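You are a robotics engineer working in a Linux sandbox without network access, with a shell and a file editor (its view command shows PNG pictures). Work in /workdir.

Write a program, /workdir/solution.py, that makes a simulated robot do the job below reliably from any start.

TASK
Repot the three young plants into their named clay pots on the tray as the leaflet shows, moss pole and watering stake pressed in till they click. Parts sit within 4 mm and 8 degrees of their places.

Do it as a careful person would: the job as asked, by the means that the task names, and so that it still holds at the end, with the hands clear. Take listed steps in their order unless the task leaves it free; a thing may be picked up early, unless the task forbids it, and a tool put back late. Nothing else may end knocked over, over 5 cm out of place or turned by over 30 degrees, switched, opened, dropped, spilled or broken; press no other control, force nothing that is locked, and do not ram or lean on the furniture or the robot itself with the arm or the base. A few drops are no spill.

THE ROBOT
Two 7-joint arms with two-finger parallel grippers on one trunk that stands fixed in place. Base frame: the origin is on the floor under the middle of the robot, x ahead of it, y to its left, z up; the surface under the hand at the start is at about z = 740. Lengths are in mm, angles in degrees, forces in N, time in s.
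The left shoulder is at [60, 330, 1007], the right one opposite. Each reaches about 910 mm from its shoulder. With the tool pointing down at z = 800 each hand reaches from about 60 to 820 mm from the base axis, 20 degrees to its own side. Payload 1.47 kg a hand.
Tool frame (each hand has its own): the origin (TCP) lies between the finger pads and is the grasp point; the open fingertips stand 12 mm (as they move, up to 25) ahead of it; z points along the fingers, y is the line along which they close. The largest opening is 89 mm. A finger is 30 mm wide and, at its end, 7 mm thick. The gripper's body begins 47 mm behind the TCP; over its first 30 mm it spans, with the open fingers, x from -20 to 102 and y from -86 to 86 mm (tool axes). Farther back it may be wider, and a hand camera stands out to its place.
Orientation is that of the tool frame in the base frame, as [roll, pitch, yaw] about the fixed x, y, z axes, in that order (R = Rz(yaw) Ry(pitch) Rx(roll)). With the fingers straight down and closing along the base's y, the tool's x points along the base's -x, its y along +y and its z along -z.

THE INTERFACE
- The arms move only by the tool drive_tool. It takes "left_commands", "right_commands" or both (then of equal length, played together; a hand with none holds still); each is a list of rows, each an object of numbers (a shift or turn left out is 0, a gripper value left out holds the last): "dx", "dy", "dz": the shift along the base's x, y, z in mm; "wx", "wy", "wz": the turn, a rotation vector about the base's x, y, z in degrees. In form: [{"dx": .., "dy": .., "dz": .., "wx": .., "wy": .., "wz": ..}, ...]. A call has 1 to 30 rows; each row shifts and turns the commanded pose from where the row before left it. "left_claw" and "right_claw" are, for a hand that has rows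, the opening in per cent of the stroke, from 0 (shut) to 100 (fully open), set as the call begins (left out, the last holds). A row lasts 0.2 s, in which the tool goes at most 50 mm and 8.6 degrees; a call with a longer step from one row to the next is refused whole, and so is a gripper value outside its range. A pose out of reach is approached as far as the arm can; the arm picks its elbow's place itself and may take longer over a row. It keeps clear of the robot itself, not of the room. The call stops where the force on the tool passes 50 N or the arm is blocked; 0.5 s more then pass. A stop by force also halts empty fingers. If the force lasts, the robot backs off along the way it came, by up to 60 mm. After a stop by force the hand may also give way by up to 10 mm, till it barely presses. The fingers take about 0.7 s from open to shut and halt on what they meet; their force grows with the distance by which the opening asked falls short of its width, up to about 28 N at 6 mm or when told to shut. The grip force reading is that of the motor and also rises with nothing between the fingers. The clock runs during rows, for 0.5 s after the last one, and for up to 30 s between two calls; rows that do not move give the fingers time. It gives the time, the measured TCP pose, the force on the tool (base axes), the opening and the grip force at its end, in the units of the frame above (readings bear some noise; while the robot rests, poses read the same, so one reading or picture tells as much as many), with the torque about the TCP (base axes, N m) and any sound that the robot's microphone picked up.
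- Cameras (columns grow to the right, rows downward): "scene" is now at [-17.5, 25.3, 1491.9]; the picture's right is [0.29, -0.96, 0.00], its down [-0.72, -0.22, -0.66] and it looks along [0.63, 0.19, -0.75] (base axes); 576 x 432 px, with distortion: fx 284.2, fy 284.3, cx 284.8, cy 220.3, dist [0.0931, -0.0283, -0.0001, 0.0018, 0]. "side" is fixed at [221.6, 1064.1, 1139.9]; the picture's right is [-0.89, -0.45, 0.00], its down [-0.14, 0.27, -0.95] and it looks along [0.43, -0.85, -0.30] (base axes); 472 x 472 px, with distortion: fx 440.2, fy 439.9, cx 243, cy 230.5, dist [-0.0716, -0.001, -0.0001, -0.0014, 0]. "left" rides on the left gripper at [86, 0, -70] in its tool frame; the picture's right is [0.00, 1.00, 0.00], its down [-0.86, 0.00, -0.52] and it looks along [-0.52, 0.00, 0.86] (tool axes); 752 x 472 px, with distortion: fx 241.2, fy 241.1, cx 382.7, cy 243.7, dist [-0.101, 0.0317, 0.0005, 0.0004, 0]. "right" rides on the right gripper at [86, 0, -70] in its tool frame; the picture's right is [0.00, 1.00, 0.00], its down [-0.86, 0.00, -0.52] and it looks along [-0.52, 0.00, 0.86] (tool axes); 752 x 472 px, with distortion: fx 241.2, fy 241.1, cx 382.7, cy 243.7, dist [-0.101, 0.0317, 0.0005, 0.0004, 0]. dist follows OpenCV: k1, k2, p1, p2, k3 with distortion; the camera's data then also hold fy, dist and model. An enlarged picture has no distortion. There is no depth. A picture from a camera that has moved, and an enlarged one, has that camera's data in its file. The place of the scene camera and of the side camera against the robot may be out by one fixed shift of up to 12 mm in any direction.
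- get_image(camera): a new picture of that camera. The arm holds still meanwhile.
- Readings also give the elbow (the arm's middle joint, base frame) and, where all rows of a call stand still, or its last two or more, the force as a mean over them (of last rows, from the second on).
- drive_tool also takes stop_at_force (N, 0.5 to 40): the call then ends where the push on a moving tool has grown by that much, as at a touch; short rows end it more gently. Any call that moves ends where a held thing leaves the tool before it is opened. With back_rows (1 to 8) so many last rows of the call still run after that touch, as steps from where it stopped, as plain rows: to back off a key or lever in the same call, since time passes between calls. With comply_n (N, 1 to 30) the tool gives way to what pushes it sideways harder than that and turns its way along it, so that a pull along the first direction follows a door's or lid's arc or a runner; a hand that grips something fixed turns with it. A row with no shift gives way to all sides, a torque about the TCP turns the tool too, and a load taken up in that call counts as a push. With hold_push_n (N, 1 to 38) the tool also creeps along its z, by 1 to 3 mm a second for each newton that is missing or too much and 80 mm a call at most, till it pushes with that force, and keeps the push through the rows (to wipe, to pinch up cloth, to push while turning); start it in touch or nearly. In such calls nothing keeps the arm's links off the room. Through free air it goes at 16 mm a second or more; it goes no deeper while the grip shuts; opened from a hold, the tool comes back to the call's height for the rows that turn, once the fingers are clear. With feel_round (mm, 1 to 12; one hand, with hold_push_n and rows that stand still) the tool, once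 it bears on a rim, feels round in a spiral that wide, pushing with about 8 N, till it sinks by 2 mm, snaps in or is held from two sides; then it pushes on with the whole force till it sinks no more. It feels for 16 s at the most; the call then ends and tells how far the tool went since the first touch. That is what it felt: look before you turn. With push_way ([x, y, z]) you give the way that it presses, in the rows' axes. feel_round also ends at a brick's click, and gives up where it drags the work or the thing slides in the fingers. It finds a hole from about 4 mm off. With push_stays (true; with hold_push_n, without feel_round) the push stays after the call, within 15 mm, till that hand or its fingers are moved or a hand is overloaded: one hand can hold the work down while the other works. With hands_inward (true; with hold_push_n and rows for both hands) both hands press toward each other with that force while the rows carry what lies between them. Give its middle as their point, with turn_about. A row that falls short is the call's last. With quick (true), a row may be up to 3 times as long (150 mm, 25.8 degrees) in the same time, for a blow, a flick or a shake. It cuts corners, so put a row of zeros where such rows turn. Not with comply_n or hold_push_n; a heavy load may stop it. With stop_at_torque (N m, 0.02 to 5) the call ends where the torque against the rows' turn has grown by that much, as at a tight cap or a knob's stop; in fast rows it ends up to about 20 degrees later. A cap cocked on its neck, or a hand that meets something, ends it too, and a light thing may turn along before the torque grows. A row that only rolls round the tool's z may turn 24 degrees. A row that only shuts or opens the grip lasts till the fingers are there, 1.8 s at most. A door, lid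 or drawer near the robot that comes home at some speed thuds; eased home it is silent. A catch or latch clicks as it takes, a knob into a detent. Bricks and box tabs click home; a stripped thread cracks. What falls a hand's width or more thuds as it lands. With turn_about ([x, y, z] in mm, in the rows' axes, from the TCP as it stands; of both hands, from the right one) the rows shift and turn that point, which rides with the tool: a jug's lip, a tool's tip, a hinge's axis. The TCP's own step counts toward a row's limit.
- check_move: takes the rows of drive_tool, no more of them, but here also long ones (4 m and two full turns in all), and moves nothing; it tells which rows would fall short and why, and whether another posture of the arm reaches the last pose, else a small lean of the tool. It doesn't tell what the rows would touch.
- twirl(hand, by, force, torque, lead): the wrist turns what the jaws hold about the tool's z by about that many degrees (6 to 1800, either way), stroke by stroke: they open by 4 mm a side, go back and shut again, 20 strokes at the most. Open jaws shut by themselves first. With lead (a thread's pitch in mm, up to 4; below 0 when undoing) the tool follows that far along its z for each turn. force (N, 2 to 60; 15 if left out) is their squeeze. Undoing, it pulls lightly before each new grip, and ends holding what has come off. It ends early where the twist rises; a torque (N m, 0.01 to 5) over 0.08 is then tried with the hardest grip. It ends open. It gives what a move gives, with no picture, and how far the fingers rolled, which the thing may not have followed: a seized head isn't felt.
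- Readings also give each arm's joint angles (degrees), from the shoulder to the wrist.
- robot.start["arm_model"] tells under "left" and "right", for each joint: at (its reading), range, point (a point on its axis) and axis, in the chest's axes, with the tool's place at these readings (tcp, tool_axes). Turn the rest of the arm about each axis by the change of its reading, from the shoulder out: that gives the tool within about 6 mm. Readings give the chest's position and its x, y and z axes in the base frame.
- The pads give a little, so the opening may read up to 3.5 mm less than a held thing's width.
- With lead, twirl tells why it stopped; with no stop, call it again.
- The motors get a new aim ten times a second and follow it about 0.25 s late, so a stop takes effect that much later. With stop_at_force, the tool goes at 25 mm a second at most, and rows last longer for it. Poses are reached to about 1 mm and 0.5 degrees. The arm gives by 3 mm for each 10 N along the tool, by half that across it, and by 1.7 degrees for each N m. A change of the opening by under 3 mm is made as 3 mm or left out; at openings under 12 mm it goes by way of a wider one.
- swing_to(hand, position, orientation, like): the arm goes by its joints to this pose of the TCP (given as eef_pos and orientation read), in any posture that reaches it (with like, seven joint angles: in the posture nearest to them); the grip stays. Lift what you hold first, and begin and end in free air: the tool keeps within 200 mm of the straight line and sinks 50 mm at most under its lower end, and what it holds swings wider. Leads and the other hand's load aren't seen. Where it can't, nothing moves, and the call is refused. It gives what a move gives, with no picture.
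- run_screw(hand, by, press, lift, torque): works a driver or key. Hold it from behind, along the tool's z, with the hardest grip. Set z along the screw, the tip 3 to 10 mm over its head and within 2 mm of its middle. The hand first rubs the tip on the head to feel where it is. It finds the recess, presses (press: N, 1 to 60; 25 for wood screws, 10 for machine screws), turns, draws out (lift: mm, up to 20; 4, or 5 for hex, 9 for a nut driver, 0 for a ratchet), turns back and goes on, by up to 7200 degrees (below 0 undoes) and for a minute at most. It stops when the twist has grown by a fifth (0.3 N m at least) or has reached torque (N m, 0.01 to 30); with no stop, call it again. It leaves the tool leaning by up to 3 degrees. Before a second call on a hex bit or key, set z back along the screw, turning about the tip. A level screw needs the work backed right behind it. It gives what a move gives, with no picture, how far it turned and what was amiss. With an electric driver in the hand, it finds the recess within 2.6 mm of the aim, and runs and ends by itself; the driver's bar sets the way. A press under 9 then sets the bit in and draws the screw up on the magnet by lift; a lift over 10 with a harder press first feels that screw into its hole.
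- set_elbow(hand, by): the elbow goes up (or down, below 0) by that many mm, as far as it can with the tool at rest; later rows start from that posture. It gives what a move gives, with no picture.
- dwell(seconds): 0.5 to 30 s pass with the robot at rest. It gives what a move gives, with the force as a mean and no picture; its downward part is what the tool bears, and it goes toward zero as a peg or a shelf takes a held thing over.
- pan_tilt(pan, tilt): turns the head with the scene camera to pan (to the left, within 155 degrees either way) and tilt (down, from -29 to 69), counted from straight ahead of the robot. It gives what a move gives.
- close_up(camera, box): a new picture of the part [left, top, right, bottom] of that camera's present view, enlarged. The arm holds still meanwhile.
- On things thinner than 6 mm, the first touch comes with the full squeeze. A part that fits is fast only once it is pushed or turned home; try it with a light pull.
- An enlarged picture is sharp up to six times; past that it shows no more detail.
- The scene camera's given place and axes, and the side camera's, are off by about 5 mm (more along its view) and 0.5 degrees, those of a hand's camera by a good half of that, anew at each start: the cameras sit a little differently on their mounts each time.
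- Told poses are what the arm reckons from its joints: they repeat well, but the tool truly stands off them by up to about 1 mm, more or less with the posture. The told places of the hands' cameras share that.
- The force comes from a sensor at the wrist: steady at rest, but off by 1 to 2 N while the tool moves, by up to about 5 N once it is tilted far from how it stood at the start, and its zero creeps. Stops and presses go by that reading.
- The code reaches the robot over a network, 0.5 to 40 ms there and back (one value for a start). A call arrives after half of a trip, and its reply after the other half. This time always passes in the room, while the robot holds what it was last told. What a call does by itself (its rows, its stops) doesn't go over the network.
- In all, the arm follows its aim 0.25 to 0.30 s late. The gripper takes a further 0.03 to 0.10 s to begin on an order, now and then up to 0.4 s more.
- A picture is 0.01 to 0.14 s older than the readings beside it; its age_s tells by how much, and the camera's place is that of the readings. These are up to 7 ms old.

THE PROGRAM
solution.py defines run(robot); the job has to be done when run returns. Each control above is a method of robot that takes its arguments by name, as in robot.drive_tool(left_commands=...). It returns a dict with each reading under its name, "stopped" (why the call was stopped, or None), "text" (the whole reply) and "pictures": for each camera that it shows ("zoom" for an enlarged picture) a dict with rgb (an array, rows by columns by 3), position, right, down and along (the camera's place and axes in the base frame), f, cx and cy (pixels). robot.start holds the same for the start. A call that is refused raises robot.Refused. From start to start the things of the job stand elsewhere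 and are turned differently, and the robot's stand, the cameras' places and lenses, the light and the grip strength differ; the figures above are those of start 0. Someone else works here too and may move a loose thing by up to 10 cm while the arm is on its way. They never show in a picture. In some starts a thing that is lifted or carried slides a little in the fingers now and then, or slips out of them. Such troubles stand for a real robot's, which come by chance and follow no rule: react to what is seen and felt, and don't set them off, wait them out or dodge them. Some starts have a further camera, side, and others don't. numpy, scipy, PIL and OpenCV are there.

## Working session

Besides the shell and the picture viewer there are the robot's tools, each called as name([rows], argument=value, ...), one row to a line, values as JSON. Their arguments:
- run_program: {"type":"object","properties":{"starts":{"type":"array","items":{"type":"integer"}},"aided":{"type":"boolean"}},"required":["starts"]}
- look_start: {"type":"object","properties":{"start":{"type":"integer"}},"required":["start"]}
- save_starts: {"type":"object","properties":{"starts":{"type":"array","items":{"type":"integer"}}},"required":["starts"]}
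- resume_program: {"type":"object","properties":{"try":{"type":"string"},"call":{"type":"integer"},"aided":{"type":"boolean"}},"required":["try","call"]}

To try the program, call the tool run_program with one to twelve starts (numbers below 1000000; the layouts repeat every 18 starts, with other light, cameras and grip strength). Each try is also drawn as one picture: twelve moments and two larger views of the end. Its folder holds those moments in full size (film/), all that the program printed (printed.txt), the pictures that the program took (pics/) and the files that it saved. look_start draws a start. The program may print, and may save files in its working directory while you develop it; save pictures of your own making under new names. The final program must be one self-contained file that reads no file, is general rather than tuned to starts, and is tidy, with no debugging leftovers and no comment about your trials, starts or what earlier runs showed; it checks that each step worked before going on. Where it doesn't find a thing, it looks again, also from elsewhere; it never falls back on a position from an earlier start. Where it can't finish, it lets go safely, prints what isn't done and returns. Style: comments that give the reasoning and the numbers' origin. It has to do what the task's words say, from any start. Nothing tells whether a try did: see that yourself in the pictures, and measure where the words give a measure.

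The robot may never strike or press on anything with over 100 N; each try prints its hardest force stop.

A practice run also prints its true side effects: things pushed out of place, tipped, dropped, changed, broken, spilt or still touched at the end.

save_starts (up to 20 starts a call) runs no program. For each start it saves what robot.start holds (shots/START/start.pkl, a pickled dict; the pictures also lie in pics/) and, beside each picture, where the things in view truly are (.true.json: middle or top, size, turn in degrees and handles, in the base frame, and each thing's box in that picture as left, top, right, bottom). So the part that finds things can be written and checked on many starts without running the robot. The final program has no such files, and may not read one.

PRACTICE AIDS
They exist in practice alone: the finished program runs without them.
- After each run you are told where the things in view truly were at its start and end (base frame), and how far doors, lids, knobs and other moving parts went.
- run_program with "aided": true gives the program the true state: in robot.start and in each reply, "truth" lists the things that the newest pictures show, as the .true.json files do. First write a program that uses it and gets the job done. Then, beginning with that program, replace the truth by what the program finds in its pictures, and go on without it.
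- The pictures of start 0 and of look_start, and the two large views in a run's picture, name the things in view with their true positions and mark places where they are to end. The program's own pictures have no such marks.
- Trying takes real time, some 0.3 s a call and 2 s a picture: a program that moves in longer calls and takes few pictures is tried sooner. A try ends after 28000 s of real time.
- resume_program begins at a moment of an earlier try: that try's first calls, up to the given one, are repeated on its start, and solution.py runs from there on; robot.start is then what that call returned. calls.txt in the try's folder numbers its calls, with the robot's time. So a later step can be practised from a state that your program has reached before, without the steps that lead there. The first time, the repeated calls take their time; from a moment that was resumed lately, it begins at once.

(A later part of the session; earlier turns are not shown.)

run_program(starts=[0], aided=true)

```text
start 0: the program ran to its end; ended at 9 s after 13 calls; force stops 0; side effects: none; picture: runs/002_start0/film.png
truly, at the start (base frame, mm): windowsill tray middle [724.0, 231.0, 750.0], turned -90.0 degrees; terracotta windowsill pot middle [717.0, 583.0, 790.0], turned 16.0 degrees; drain disc middle [582.0, 313.0, 755.0], turned 23.0 degrees; young monstera middle [790.0, -140.0, 861.0], turned -15.0 degrees; cream windowsill pot middle [384.0, 504.0, 790.0], turned -98.0 degrees; drain disc middle [602.0, 227.0, 755.0], turned -93.0 degrees; young money tree middle [679.0, -112.0, 856.0], turned -15.0 degrees; slate windowsill pot middle [430.0, 219.0, 790.0], turned -81.0 degrees; drain disc middle [600.0, 78.0, 755.0], turned -71.0 degrees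; young elephant ear middle [568.0, -81.0, 872.0], turned -15.0 degrees; moss pole middle [502.0, 93.0, 857.0], turned -94.0 degrees; watering stake middle [442.0, 97.0, 808.0], turned -94.0 degrees; cane block middle [472.0, 95.0, 759.0], turned -94.0 degrees; nursery pack middle [681.0, -102.0, 777.0], turned -105.0 degrees; cedar slat middle [525.0, -415.0, 750.0], turned -88.0 degrees; cedar slat middle [577.0, -419.0, 750.0], turned -91.0 degrees
truly, at the end (base frame, mm): windowsill tray middle [724.0, 231.0, 750.0], turned -90.0 degrees; terracotta windowsill pot middle [717.0, 583.0, 790.0], turned 16.0 degrees; drain disc middle [582.0, 313.0, 755.0], turned 23.0 degrees; young monstera middle [790.0, -140.0, 861.0], turned -15.0 degrees; cream windowsill pot middle [384.0, 504.0, 790.0], turned -98.0 degrees; drain disc middle [602.0, 227.0, 755.0], turned -93.0 degrees; young money tree middle [679.0, -112.0, 856.0], turned -15.0 degrees; slate windowsill pot middle [430.0, 219.0, 790.0], turned -81.0 degrees; drain disc middle [600.0, 78.0, 755.0], turned -71.0 degrees; young elephant ear middle [568.0, -81.0, 872.0], turned -15.0 degrees; moss pole middle [502.0, 93.0, 857.0], turned -94.0 degrees; watering stake middle [442.0, 97.0, 808.0], turned -94.0 degrees; cedar slat middle [525.0, -415.0, 750.0], turned -88.0 degrees; leaflet middle [944.0, 391.0, 873.0], turned -90.0 degrees; cedar slat middle [577.0, -419.0, 750.0], turned -91.0 degrees; cane block middle [472.0, 95.0, 759.0], turned -94.0 degrees
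86.3, -20.8, -50.9, 112.8, -16.6, 81.0, -140.1]
right_elbow: [96.0, -405.0, 1293.1]
left joints allow a turn about the tool's z of: [10.0, -360.0]
chest position: [-0.1, 0.1, 1007.1]
chest axes: [[1.0, 0.0, 0.0], [0.0, 1.0, 0.0], [0.0, 0.0, 1.0]]
head pan, tilt: [16.7, 48.9]
t: 5.9
left_eef_pos: [349.9, 599.5, 1100.4]
left_orientation: [180.0, 0.0, 180.0]
left_contact_force: [0.5, -0.2, 0.1]
left_ft_torque: [0.02, 0.08, 0.0]
left_opening: 88.8
left_grasp_force: 0.0
left_joint angles: [63.5, -66.5, -51.6, 105.5, -53.2, 116.3, -173.8]
left_elbow: [-17.1, 577.1, 1153.9]
right_eef_pos: [349.3, -451.0, 1099.5]
right_orientation: [-179.7, 0.2, 179.8]
right_contact_force: [-0.5, -0.3, 0.1]
right_ft_torque: [0.04, -0.07, 0.0]
right_opening: 88.8
right_grasp_force: 0.0
right_joint angles: [58.8, -59.1, -42.7, 120.6, -37.8, 106.3, -158.6]
right_elbow: [-30.0, -546.9, 1191.0]
right joints allow a turn about the tool's z of: [360.0, -60.0]
chest position: [-0.1, 0.1, 1007.1]
chest axes: [[1.0, -0.0001, 0.0], [0.0001, 1.0, 0.0], [0.0, 0.0, 1.0]]
head pan, tilt: [16.7, 48.9]
taken
4.46 times; it has an f, cx and cy of its own {'position': array([ -17.5,   25.3, 1491.9]), 'right': array([ 0.287 , -0.9579,  0.    ]), 'down': array([-0.7219, -0.2163, -0.6574]), 'along': array([ 0.6297,  0.1887, -0.7536]), 'f': 1268.1, 'cx': 309.4, 'cy': 605.1, 'age_s': 0.035, 'rgb': (435, 576, 3)}
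t: 8.7
left_eef_pos: [620.0, 330.8, 1080.4]
left_orientation: [-179.8, 34.9, -179.9]
left_contact_force: [0.0, 0.1, -0.1]
left_ft_torque: [0.01, -0.04, 0.02]
left_opening: 88.8
left_grasp_force: 0.1
left_joint angles: [97.0, -57.2, -67.4, 115.3, -74.5, 67.2, -135.6]
left_elbow: [137.1, 558.1, 1183.1]
right_eef_pos: [349.5, -450.6, 1099.5]
right_orientation: [-179.6, 0.2, 179.9]
right_contact_force: [-0.3, 0.3, 0.4]
right_ft_torque: [-0.05, -0.04, 0.0]
right_opening: 88.8
right_grasp_force: 0.0
right_joint angles: [58.8, -59.1, -42.7, 120.6, -37.7, 106.2, -158.6]
right_elbow: [-28.8, -546.0, 1191.0]
left joints allow a turn about the tool's z of: [40.0, -340.0]
chest position: [-0.1, 0.1, 1007.1]
chest axes: [[1.0, -0.0001, 0.0], [0.0001, 1.0, 0.0], [0.0, 0.0, 1.0]]
head pan, tilt: [16.7, 48.9]
2.23 times; it has an f, cx and cy of its own {'position': array([ 509.1,  332.2, 1088.9]), 'right': array([-1.e-04,  1.e+00, -2.e-03]), 'down': array([0.4065, 0.0018, 0.9136]), 'along': array([ 9.137e-01, -7.000e-04, -4.065e-01]), 'f': 538.5, 'cx': 380.6, 'cy': 266.7, 'age_s': 0.026, 'rgb': (472, 752, 3)}
```

```bash
cd /workdir; ls runs/002_start0 runs/002_start0/pics; head -3 runs/002_start0/printed.txt; cat runs/002_start0/calls.txt | cut -c1-200
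```

```text
runs/002_start0:
calls.txt
film
film.png
pics
printed.txt
solution.py

runs/002_start0/pics:
000_left.json
000_left.png
000_right.json
000_right.png
000_scene.json
000_scene.png
000_side.json
000_side.png
004_scene.json
004_scene.png
005_zoom.json
005_zoom.png
007_left.json
007_left.png
008_zoom.json
008_zoom.png
009_zoom.json
009_zoom.png
010_zoom.json
010_zoom.png
011_zoom.json
011_zoom.png
012_zoom.json
012_zoom.png
013_zoom.json
013_zoom.png
014_zoom.json
014_zoom.png
['Refused', 'start']
t: 3.4
left_eef_pos: [349.8, 599.8, 1100.2]
1 3.4 s drive_tool
2 5.9 s drive_tool
3 5.9 s get_image
4 6.0 s close_up
5 8.7 s drive_tool
6 8.8 s get_image
7 8.8 s close_up
8 8.8 s close_up
9 8.8 s close_up
10 8.9 s close_up
11 8.9 s close_up
12 8.9 s close_up
13 8.9 s close_up
```

View /workdir/runs/002_start0/pics/005_zoom.png

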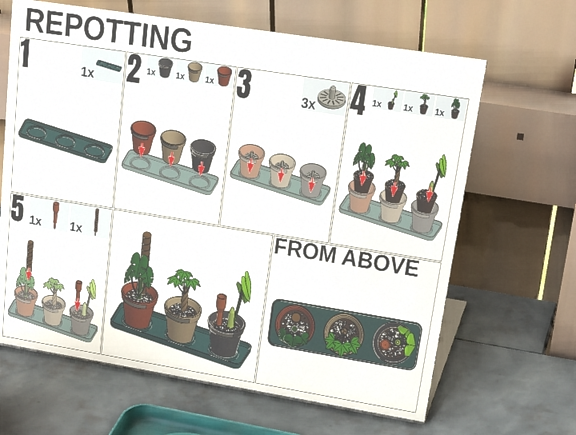

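View /workdir/runs/002_start0/pics/008_zoom.png

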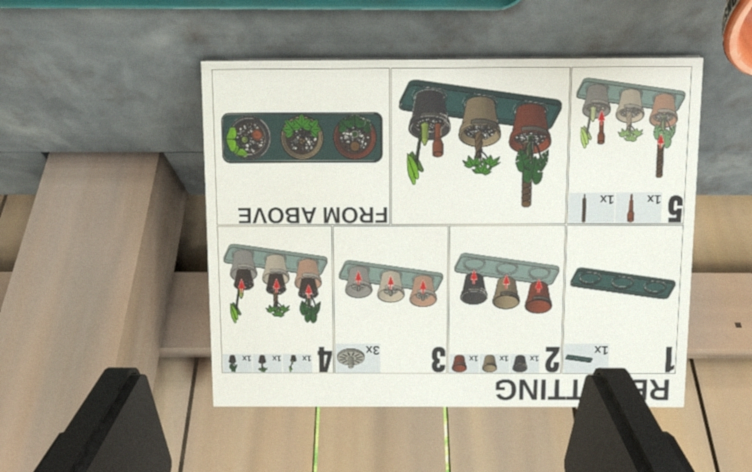

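```bash
cd /workdir; cat > lib0.py <<'E'
import numpy as np, cv2
from scipy.spatial.transform import Rotation as Rot

def R_of(o): return Rot.from_euler('xyz', o, degrees=True).as_matrix()
def Ry(a): return Rot.from_euler('y',a,degrees=True).as_matrix()
def Rz(a): return Rot.from_euler('z',a,degrees=True).as_matrix()
def Rx(a): return Rot.from_euler('x',a,degrees=True).as_matrix()
DOWN=R_of([180,0,180])
def proj(p,X):
    d=np.array(X,float)-p['position']; x=d@p['right']/(d@p['along']); y=d@p['down']/(d@p['along'])
    if 'dist' in p:
        k=p['dist']; r2=x*x+y*y; g=1+k[0]*r2+k[1]*r2*r2; x*=g; y*=g
    return p['cx']+p['f']*x,p['cy']+p['f']*y
class B:
    def __init__(s, robot):
        s.r=robot; s.st=robot.start
    def move(s, hand, p, R=None, step=40, **kw):
        p0=np.array(s.st[hand+'_eef_pos']); R0=R_of(s.st[hand+'_orientation'])
        R=R0 if R is None else R
        w=Rot.from_matrix(R@R0.T).as_rotvec(degrees=True); d=np.array(p)-p0
        n=int(max(1,np.ceil(np.linalg.norm(d)/step),np.ceil(np.linalg.norm(w)/8)))
        rows=[dict(dx=d[0]/n,dy=d[1]/n,dz=d[2]/n,wx=w[0]/n,wy=w[1]/n,wz=w[2]/n)]*n
        s.st=s.r.drive_tool(**{hand+'_commands':rows+[{}]},**kw)
        s.show(hand)
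        return s.st
    def show(s,hand):
        t=s.st; print(hand,t['t'],t[hand+'_eef_pos'],t[hand+'_orientation'],'F',t[hand+'_contact_force'],'T',t[hand+'_ft_torque'],'op',t[hand+'_opening'],t[hand+'_grasp_force'],t[hand+'_joint angles'],t['stopped'],{k:v for k,v in t.items() if 'sound' in k})
    def zoom(s,cam,X,half):
        p=s.r.get_image(camera=cam)['pictures'][cam]
        u,v=proj(p,X); h=half*p['f']/np.linalg.norm(np.array(X)-p['position'])
        H,W=p['rgb'].shape[:2]
        r=s.r.close_up(camera=cam,box=[int(max(0,u-h*W/H)),int(max(0,v-h)),int(min(W,u+h*W/H)),int(min(H,v+h))])
        print(r['text'])
        return r
E
cat lib0.py > solution.py; cat >> solution.py <<'E'
def run(robot):
    b=B(robot)
    b.move('right',[350,-450,1100])
    b.move('left',[450,330,1100])
    b.move('left',[700,330,1060],Ry(-25)@DOWN)
    b.zoom('left',[915,255,800],60)
    b.zoom('left',[915,400,810],70)
    b.zoom('left',[915,540,810],70)
    b.zoom('left',[955,235,890],70)
    b.zoom('left',[955,340,890],70)
    b.zoom('left',[955,440,890],70)
    b.move('left',[600,230,1060],Ry(10)@DOWN)
    b.zoom('left',[724,231,750],150)
    b.zoom('left',[602,227,755],50)
    b.zoom('left',[430,219,790],80)
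    b.zoom('left',[472,95,800],110)
    b.move('left',[450,400,1100],DOWN)
    b.move('right',[500,-100,1130],DOWN)
    b.move('right',[660,-110,1130],Ry(20)@DOWN)
    b.zoom('right',[568,-81,830],70)
    b.zoom('right',[679,-112,830],70)
    b.zoom('right',[790,-140,830],70)
    b.move('right',[500,-300,1130],DOWN)
    b.move('right',[450,-400,1100],DOWN)
    b.zoom('scene',[679,-112,850],170)
    b.zoom('scene',[430,219,790],100)
    b.zoom('scene',[472,95,850],130)
    b.zoom('side',[679,-112,850],170)
    b.zoom('side',[602,227,755],100)
    b.zoom('side',[717,583,790],100)
    b.zoom('side',[384,504,790],100)
E
```

```text
(no output)
```

run_program(starts=[0])

```text
start 0: the program ran to its end; ended at 20 s after 49 calls; force stops 0; side effects: none; picture: runs/003_start0/film.png
truly, at the start (base frame, mm): windowsill tray middle [724.0, 231.0, 750.0], turned -90.0 degrees; terracotta windowsill pot middle [717.0, 583.0, 790.0], turned 16.0 degrees; drain disc middle [582.0, 313.0, 755.0], turned 23.0 degrees; young monstera middle [790.0, -140.0, 861.0], turned -15.0 degrees; cream windowsill pot middle [384.0, 504.0, 790.0], turned -98.0 degrees; drain disc middle [602.0, 227.0, 755.0], turned -93.0 degrees; young money tree middle [679.0, -112.0, 856.0], turned -15.0 degrees; slate windowsill pot middle [430.0, 219.0, 790.0], turned -81.0 degrees; drain disc middle [600.0, 78.0, 755.0], turned -71.0 degrees; young elephant ear middle [568.0, -81.0, 872.0], turned -15.0 degrees; moss pole middle [502.0, 93.0, 857.0], turned -94.0 degrees; watering stake middle [442.0, 97.0, 808.0], turned -94.0 degrees; cane block middle [472.0, 95.0, 759.0], turned -94.0 degrees; nursery pack middle [681.0, -102.0, 777.0], turned -105.0 degrees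; cedar slat middle [525.0, -415.0, 750.0], turned -88.0 degrees; cedar slat middle [577.0, -419.0, 750.0], turned -91.0 degrees
truly, at the end (base frame, mm): windowsill tray middle [724.0, 231.0, 750.0], turned -90.0 degrees; terracotta windowsill pot middle [717.0, 583.0, 790.0], turned 16.0 degrees; drain disc middle [582.0, 313.0, 755.0], turned 23.0 degrees; young monstera middle [790.0, -140.0, 861.0], turned -15.0 degrees; cream windowsill pot middle [384.0, 504.0, 790.0], turned -98.0 degrees; drain disc middle [602.0, 227.0, 755.0], turned -93.0 degrees; young money tree middle [679.0, -112.0, 856.0], turned -15.0 degrees; slate windowsill pot middle [430.0, 219.0, 790.0], turned -81.0 degrees; drain disc middle [600.0, 78.0, 755.0], turned -71.0 degrees; young elephant ear middle [568.0, -81.0, 872.0], turned -15.0 degrees; moss pole middle [502.0, 93.0, 857.0], turned -94.0 degrees; watering stake middle [442.0, 97.0, 808.0], turned -94.0 degrees; cedar slat middle [525.0, -415.0, 750.0], turned -88.0 degrees; cedar slat middle [577.0, -419.0, 750.0], turned -91.0 degrees; cedar slat middle [629.0, -423.0, 750.0], turned -89.0 degrees; cedar slat middle [681.0, -415.0, 750.0], turned -88.0 degrees
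right 2.6 [349.1, -450.6, 1099.5] [-179.7, 0.2, 179.8] F [-0.3, 0.0, 0.0] T [0.01, -0.05, 0.01] op 88.8 0.1 [58.7, -59.0, -42.6, 120.6, -37.6, 106.2, -158.7] None {}
left 4.3 [449.8, 330.3, 1099.9] [-179.9, 0.0, -179.9] F [0.5, -0.2, -0.1] T [0.03, 0.06, 0.0] op 88.8 0.1 [31.6, -19.1, -25.9, 112.2, -8.2, 85.1, -172.2] None {}
left 6.8 [699.8, 330.1, 1060.2] [179.7, 25.0, 179.7] F [0.4, 0.1, 0.0] T [0.0, 0.03, 0.02] op 88.8 0.1 [126.4, -25.6, -114.1, 93.1, -32.3, 53.1, -160.9] None {}
7.01 times; it has an f, cx and cy of its own
5.90 times; it has an f, cx and cy of its own
6.12 times; it has an f, cx and cy of its own
5.75 times; it has an f, cx and cy of its own
5.71 times; it has an f, cx and cy of its own
5.78 times; it has an f, cx and cy of its own
left 8.8 [599.4, 230.0, 1060.3] [-179.7, -9.8, -179.8] F [-0.1, -0.3, 0.3] T [0.05, -0.01, -0.02] op 88.8 0.0 [152.6, -36.4, -118.8, 66.4, -26.7, 102.1, -152.9] None {}
2.75 times; it has an f, cx and cy of its own
7.59 times; it has an f, cx and cy of its own
3.91 times; it has an f, cx and cy of its own
2.95 times; it has an f, cx and cy of its own
left 11.4 [450.6, 400.0, 1099.2] [179.9, -0.2, -179.9] F [0.4, -0.4, 0.1] T [0.07, 0.05, 0.0] op 88.8 0.1 [62.1, -31.9, -53.2, 109.7, -25.1, 90.8, -166.7] None {}
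right 14.3 [499.7, -100.3, 1130.1] [180.0, 0.1, 179.9] F [-0.2, -0.1, -0.1] T [0.02, -0.02, 0.0] op 88.8 0.0 [87.0, 11.5, -67.9, 83.8, 10.6, 91.6, -160.0] None {}
right 15.6 [577.3, -105.4, 1129.8] [180.0, -9.6, -179.7] F [-0.3, -0.4, 0.4] T [0.04, -0.07, -0.01] op 88.8 0.0 [30.4, 47.6, -43.8, 20.7, 37.7, 125.5, -164.3] None {}
5.26 times; it has an f, cx and cy of its own
5.81 times; it has an f, cx and cy of its own
6.50 times; it has an f, cx and cy of its own
right 18.0 [499.0, -299.6, 1130.3] [179.9, 0.1, 179.6] F [0.1, -0.1, 0.2] T [0.02, 0.01, 0.0] op 88.8 0.1 [71.5, -13.5, -58.4, 96.7, -11.5, 90.4, -165.9] None {}
right 19.3 [450.3, -400.8, 1099.6] [179.9, -0.2, -179.9] F [0.4, 0.1, 0.0] T [-0.02, 0.05, 0.0] op 88.8 0.0 [60.1, -30.8, -52.4, 109.8, -23.8, 90.3, -168.1] None {}
4.33 times; it has an f, cx and cy of its own
6.56 times; it has an f, cx and cy of its own
4.80 times; it has an f, cx and cy of its own
4.04 times; it has an f, cx and cy of its own
5.34 times; it has an f, cx and cy of its own
4.01 times; it has an f, cx and cy of its own
3.53 times; it has an f, cx and cy of its own
```

```bash
cd /workdir; cat > tile.py <<'E'
import sys,cv2,numpy as np
# usage: tile.py out cols [rot] files...
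out=sys.argv[1]; cols=int(sys.argv[2]); fs=sys.argv[3:]
rot=False; sc=1
if fs[0]=='rot': rot=True; fs=fs[1:]
if fs[0].startswith('s='): sc=float(fs[0][2:]); fs=fs[1:]
ims=[cv2.imread(f) for f in fs]
if rot: ims=[cv2.rotate(i,cv2.ROTATE_180) for i in ims]
if sc!=1: ims=[cv2.resize(i,None,fx=sc,fy=sc,interpolation=cv2.INTER_AREA if sc<1 else cv2.INTER_CUBIC) for i in ims]
for i,f in zip(ims,fs): cv2.putText(i,f.split('/')[-1][:-4],(3,14),0,.5,(0,255,255),1)
H=max(i.shape[0] for i in ims); W=max(i.shape[1] for i in ims)
rows=(len(ims)+cols-1)//cols
m=np.zeros((rows*H,cols*W,3),np.uint8)
for k,i in enumerate(ims): m[k//cols*H:k//cols*H+i.shape[0],k%cols*W:k%cols*W+i.shape[1]]=i
cv2.imwrite(out,m)
E
Z=(runs/003_start0/pics/*zoom.png); echo ${#Z[@]}; python3 tile.py a.png 2 rot ${Z[@]:0:4};  python3 tile.py b.png 2 rot ${Z[@]:6:4}; python3 tile.py c.png 2 rot ${Z[@]:10:3}; python3 tile.py d.png 3 ${Z[@]:13:7}
```

```text
20
```

View /workdir/a.png

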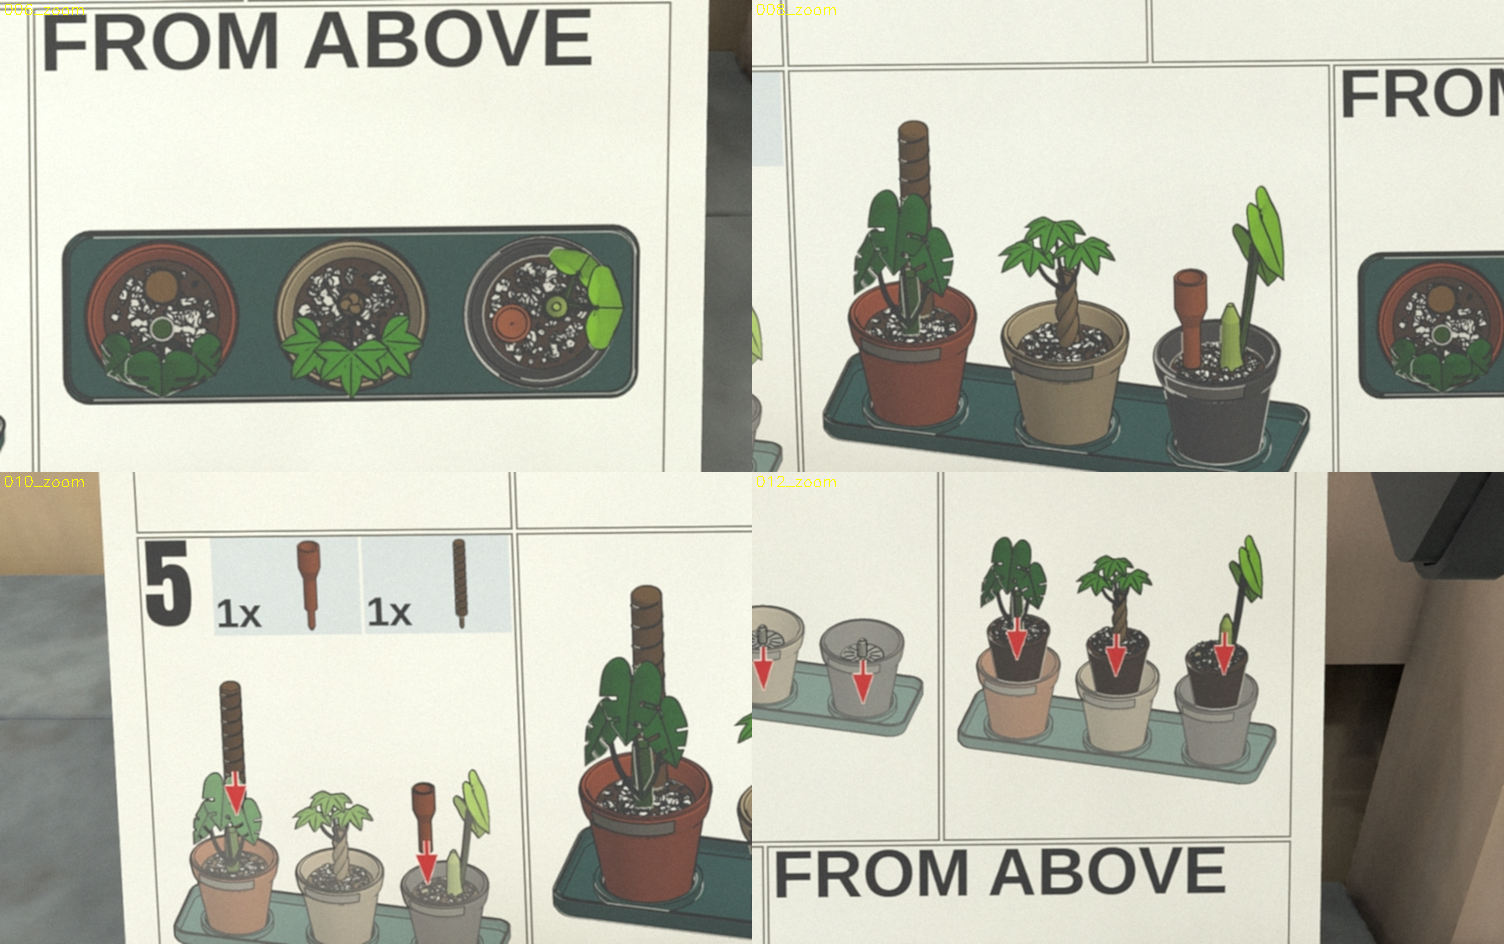

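View /workdir/b.png

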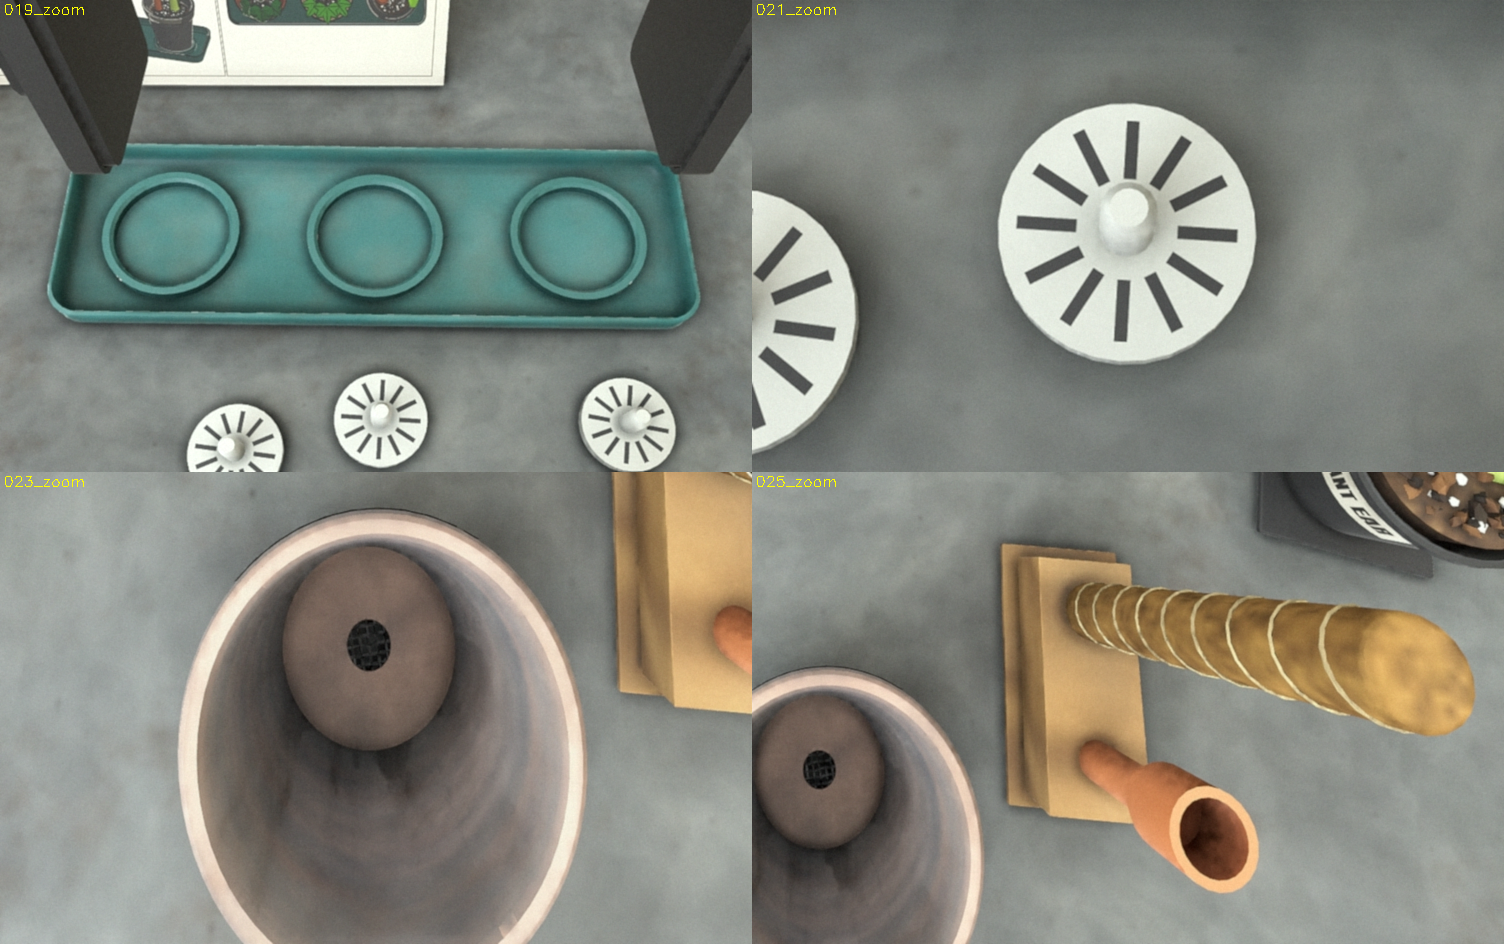

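View /workdir/c.png

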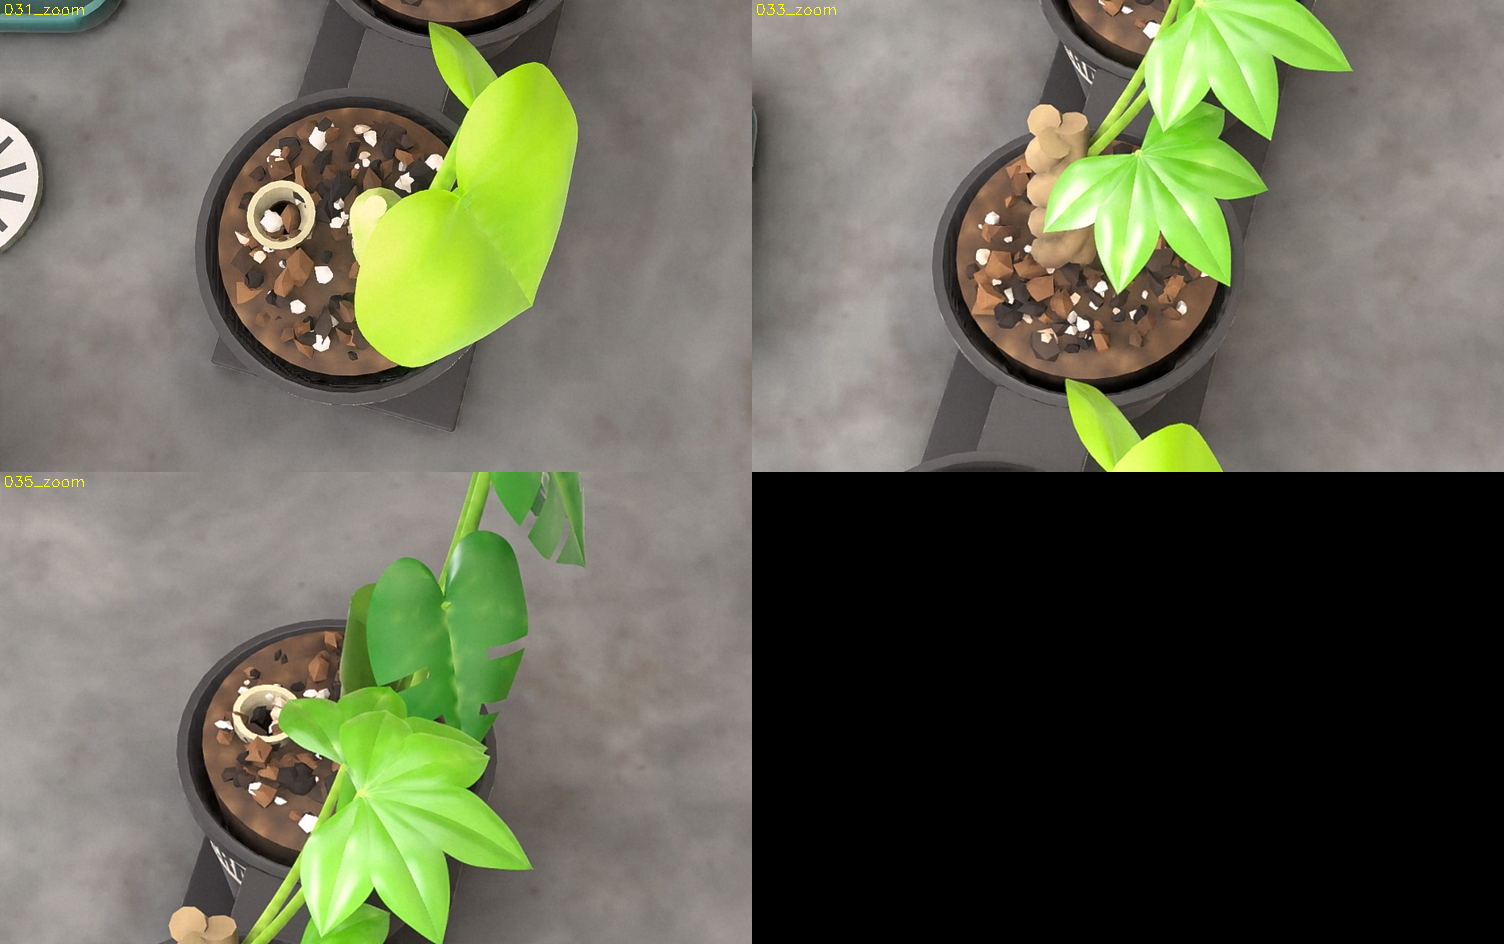

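View /workdir/d.png

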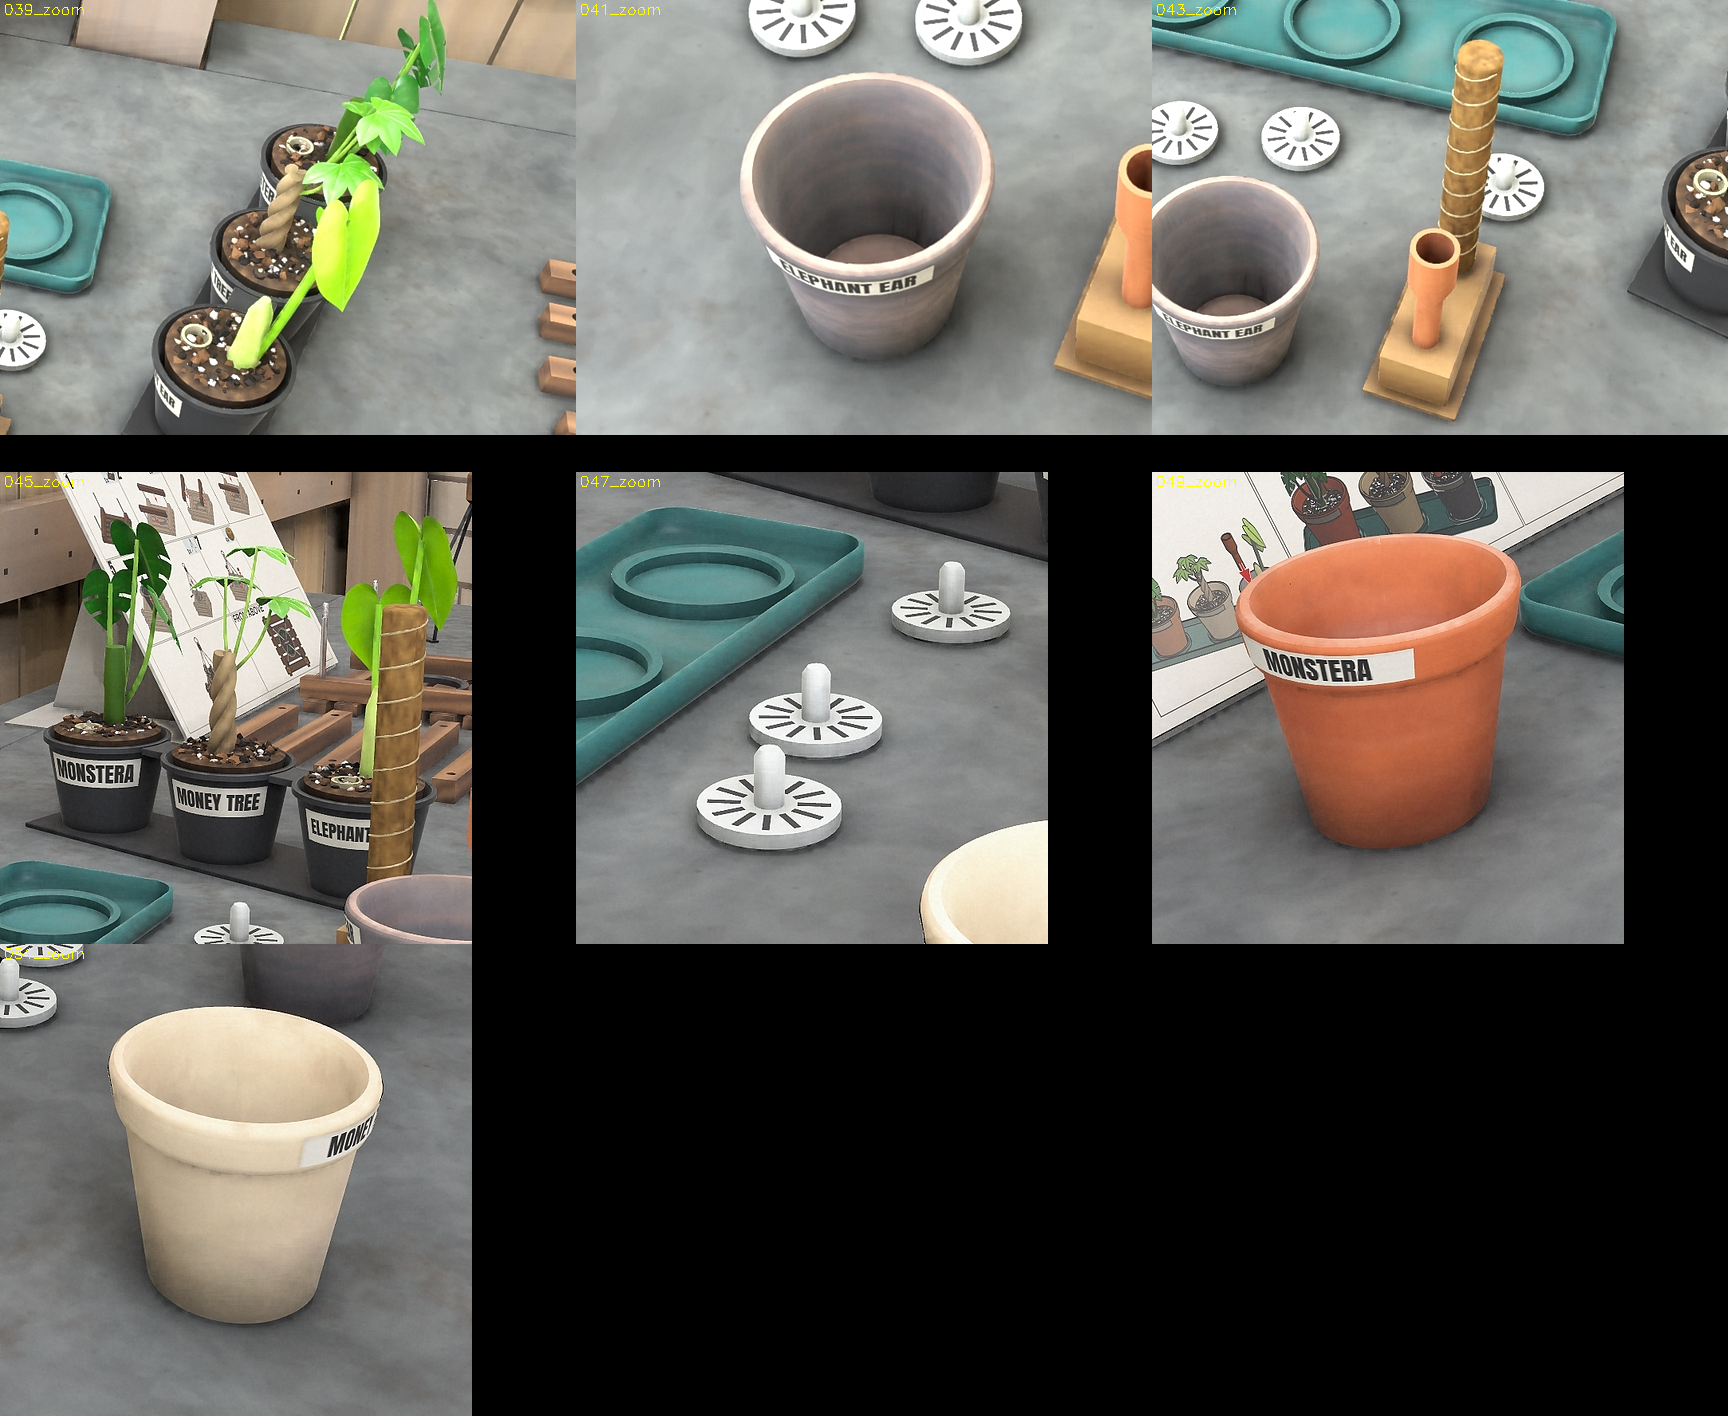

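View /workdir/runs/003_start0/film.png

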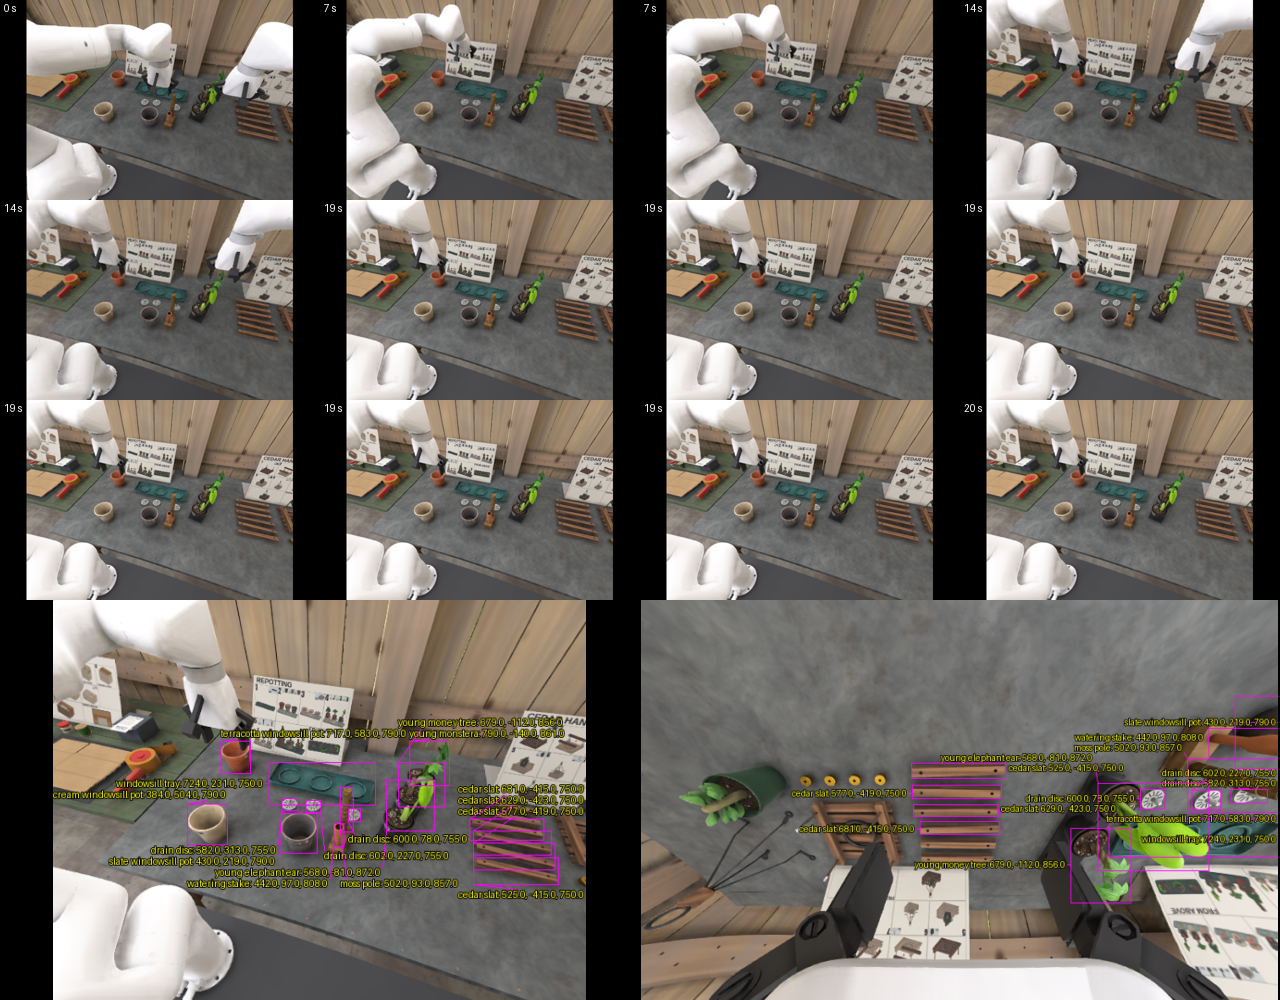

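```bash
cd /workdir; cat > rect.py <<'E'
import cv2,numpy as np,json
im=cv2.rotate(cv2.imread('runs/003_start0/pics/006_zoom.png'),cv2.ROTATE_180)
g=cv2.cvtColor(im,cv2.COLOR_BGR2GRAY).astype(float)
# tray outline lines
def edge(p0,d):
    p=np.array(p0,float); prev=g[int(p[1]),int(p[0])]
    for k in range(100):
        q=p+np.array(d); v=g[int(q[1]),int(q[0])]
        if v<140: return p+np.array(d)*(prev-140)/(prev-v)
        p=q; prev=v
def line(P):
    P=np.array(P); c=P.mean(0); n=np.linalg.svd(P-c)[2][1]; return np.r_[n,-n@c]
T=line([edge((x,200),(0,1)) for x in range(110,600,5)]); Bo=line([edge((x,430),(0,-1)) for x in range(110,600,5)])
L=line([edge((45,y),(1,0)) for y in range(265,372,3)]); Rr=line([edge((655,y),(-1,0)) for y in range(260,368,3)])
def X(a,b): c=np.cross(a,b); return c[:2]/c[2]
src=np.float32([X(T,L),X(T,Rr),X(Bo,Rr),X(Bo,L)]); print(src)
S=4; dst=np.float32([[0,0],[410,0],[410,125],[0,125]])*S+20
H=cv2.getPerspectiveTransform(src,dst); o=cv2.warpPerspective(im,H,(410*S+40,125*S+40),flags=cv2.INTER_CUBIC)
o=np.clip((o/255.)**0.7*255,0,255).astype(np.uint8)
for x in (-135,0,135):
    c=(int((205+x)*S+20),int(62.5*S+20)); cv2.drawMarker(o,c,(255,0,255),0,20,1); cv2.circle(o,c,55*S,(255,0,255),1)
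cv2.imwrite('a.png',o)
E
python3 rect.py
```

```text
[[ 61.5008  230.754  ]
 [639.4839  223.84851]
 [637.09235 397.09384]
 [ 63.08344 404.45795]]
```

View /workdir/a.png

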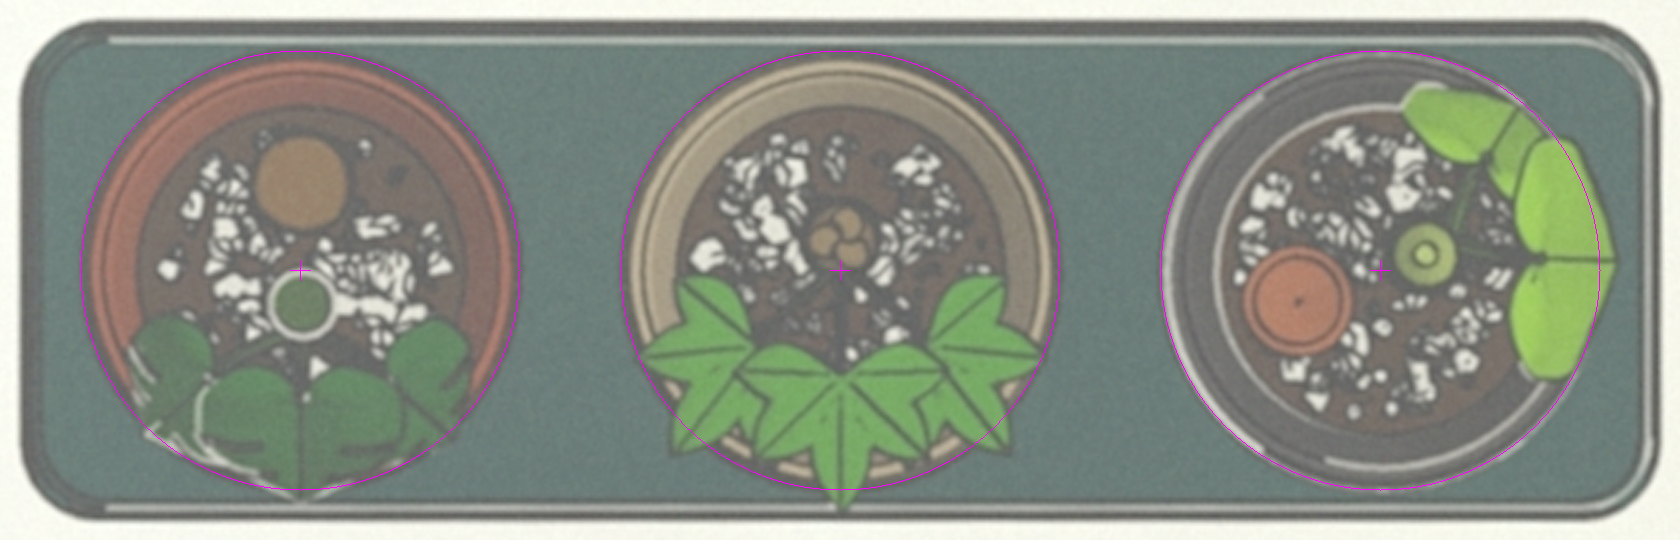

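```bash
cd /workdir; cat lib0.py > solution.py; cat >> solution.py <<'E'
def run(robot):
    b=B(robot)
    b.move('right',[350,-450,1100])
    b.move('left',[300,500,1100],Rz(-30)@DOWN)
    P=[420,680,1010]
    for yaw in (-27,-117):
        b.move('left',P,Rz(yaw)@DOWN)
        for c in (100,50,12,0):
            b.st=robot.drive_tool(left_commands=[{}]*5,left_claw=c); b.show('left')
            b.zoom('side',np.array(P)+[0,0,60],120)
            if yaw==-27: robot.get_image(camera='left')
    b.zoom('side',np.array(P)+[0,0,170],220)
E
```

```text
(no output)
```

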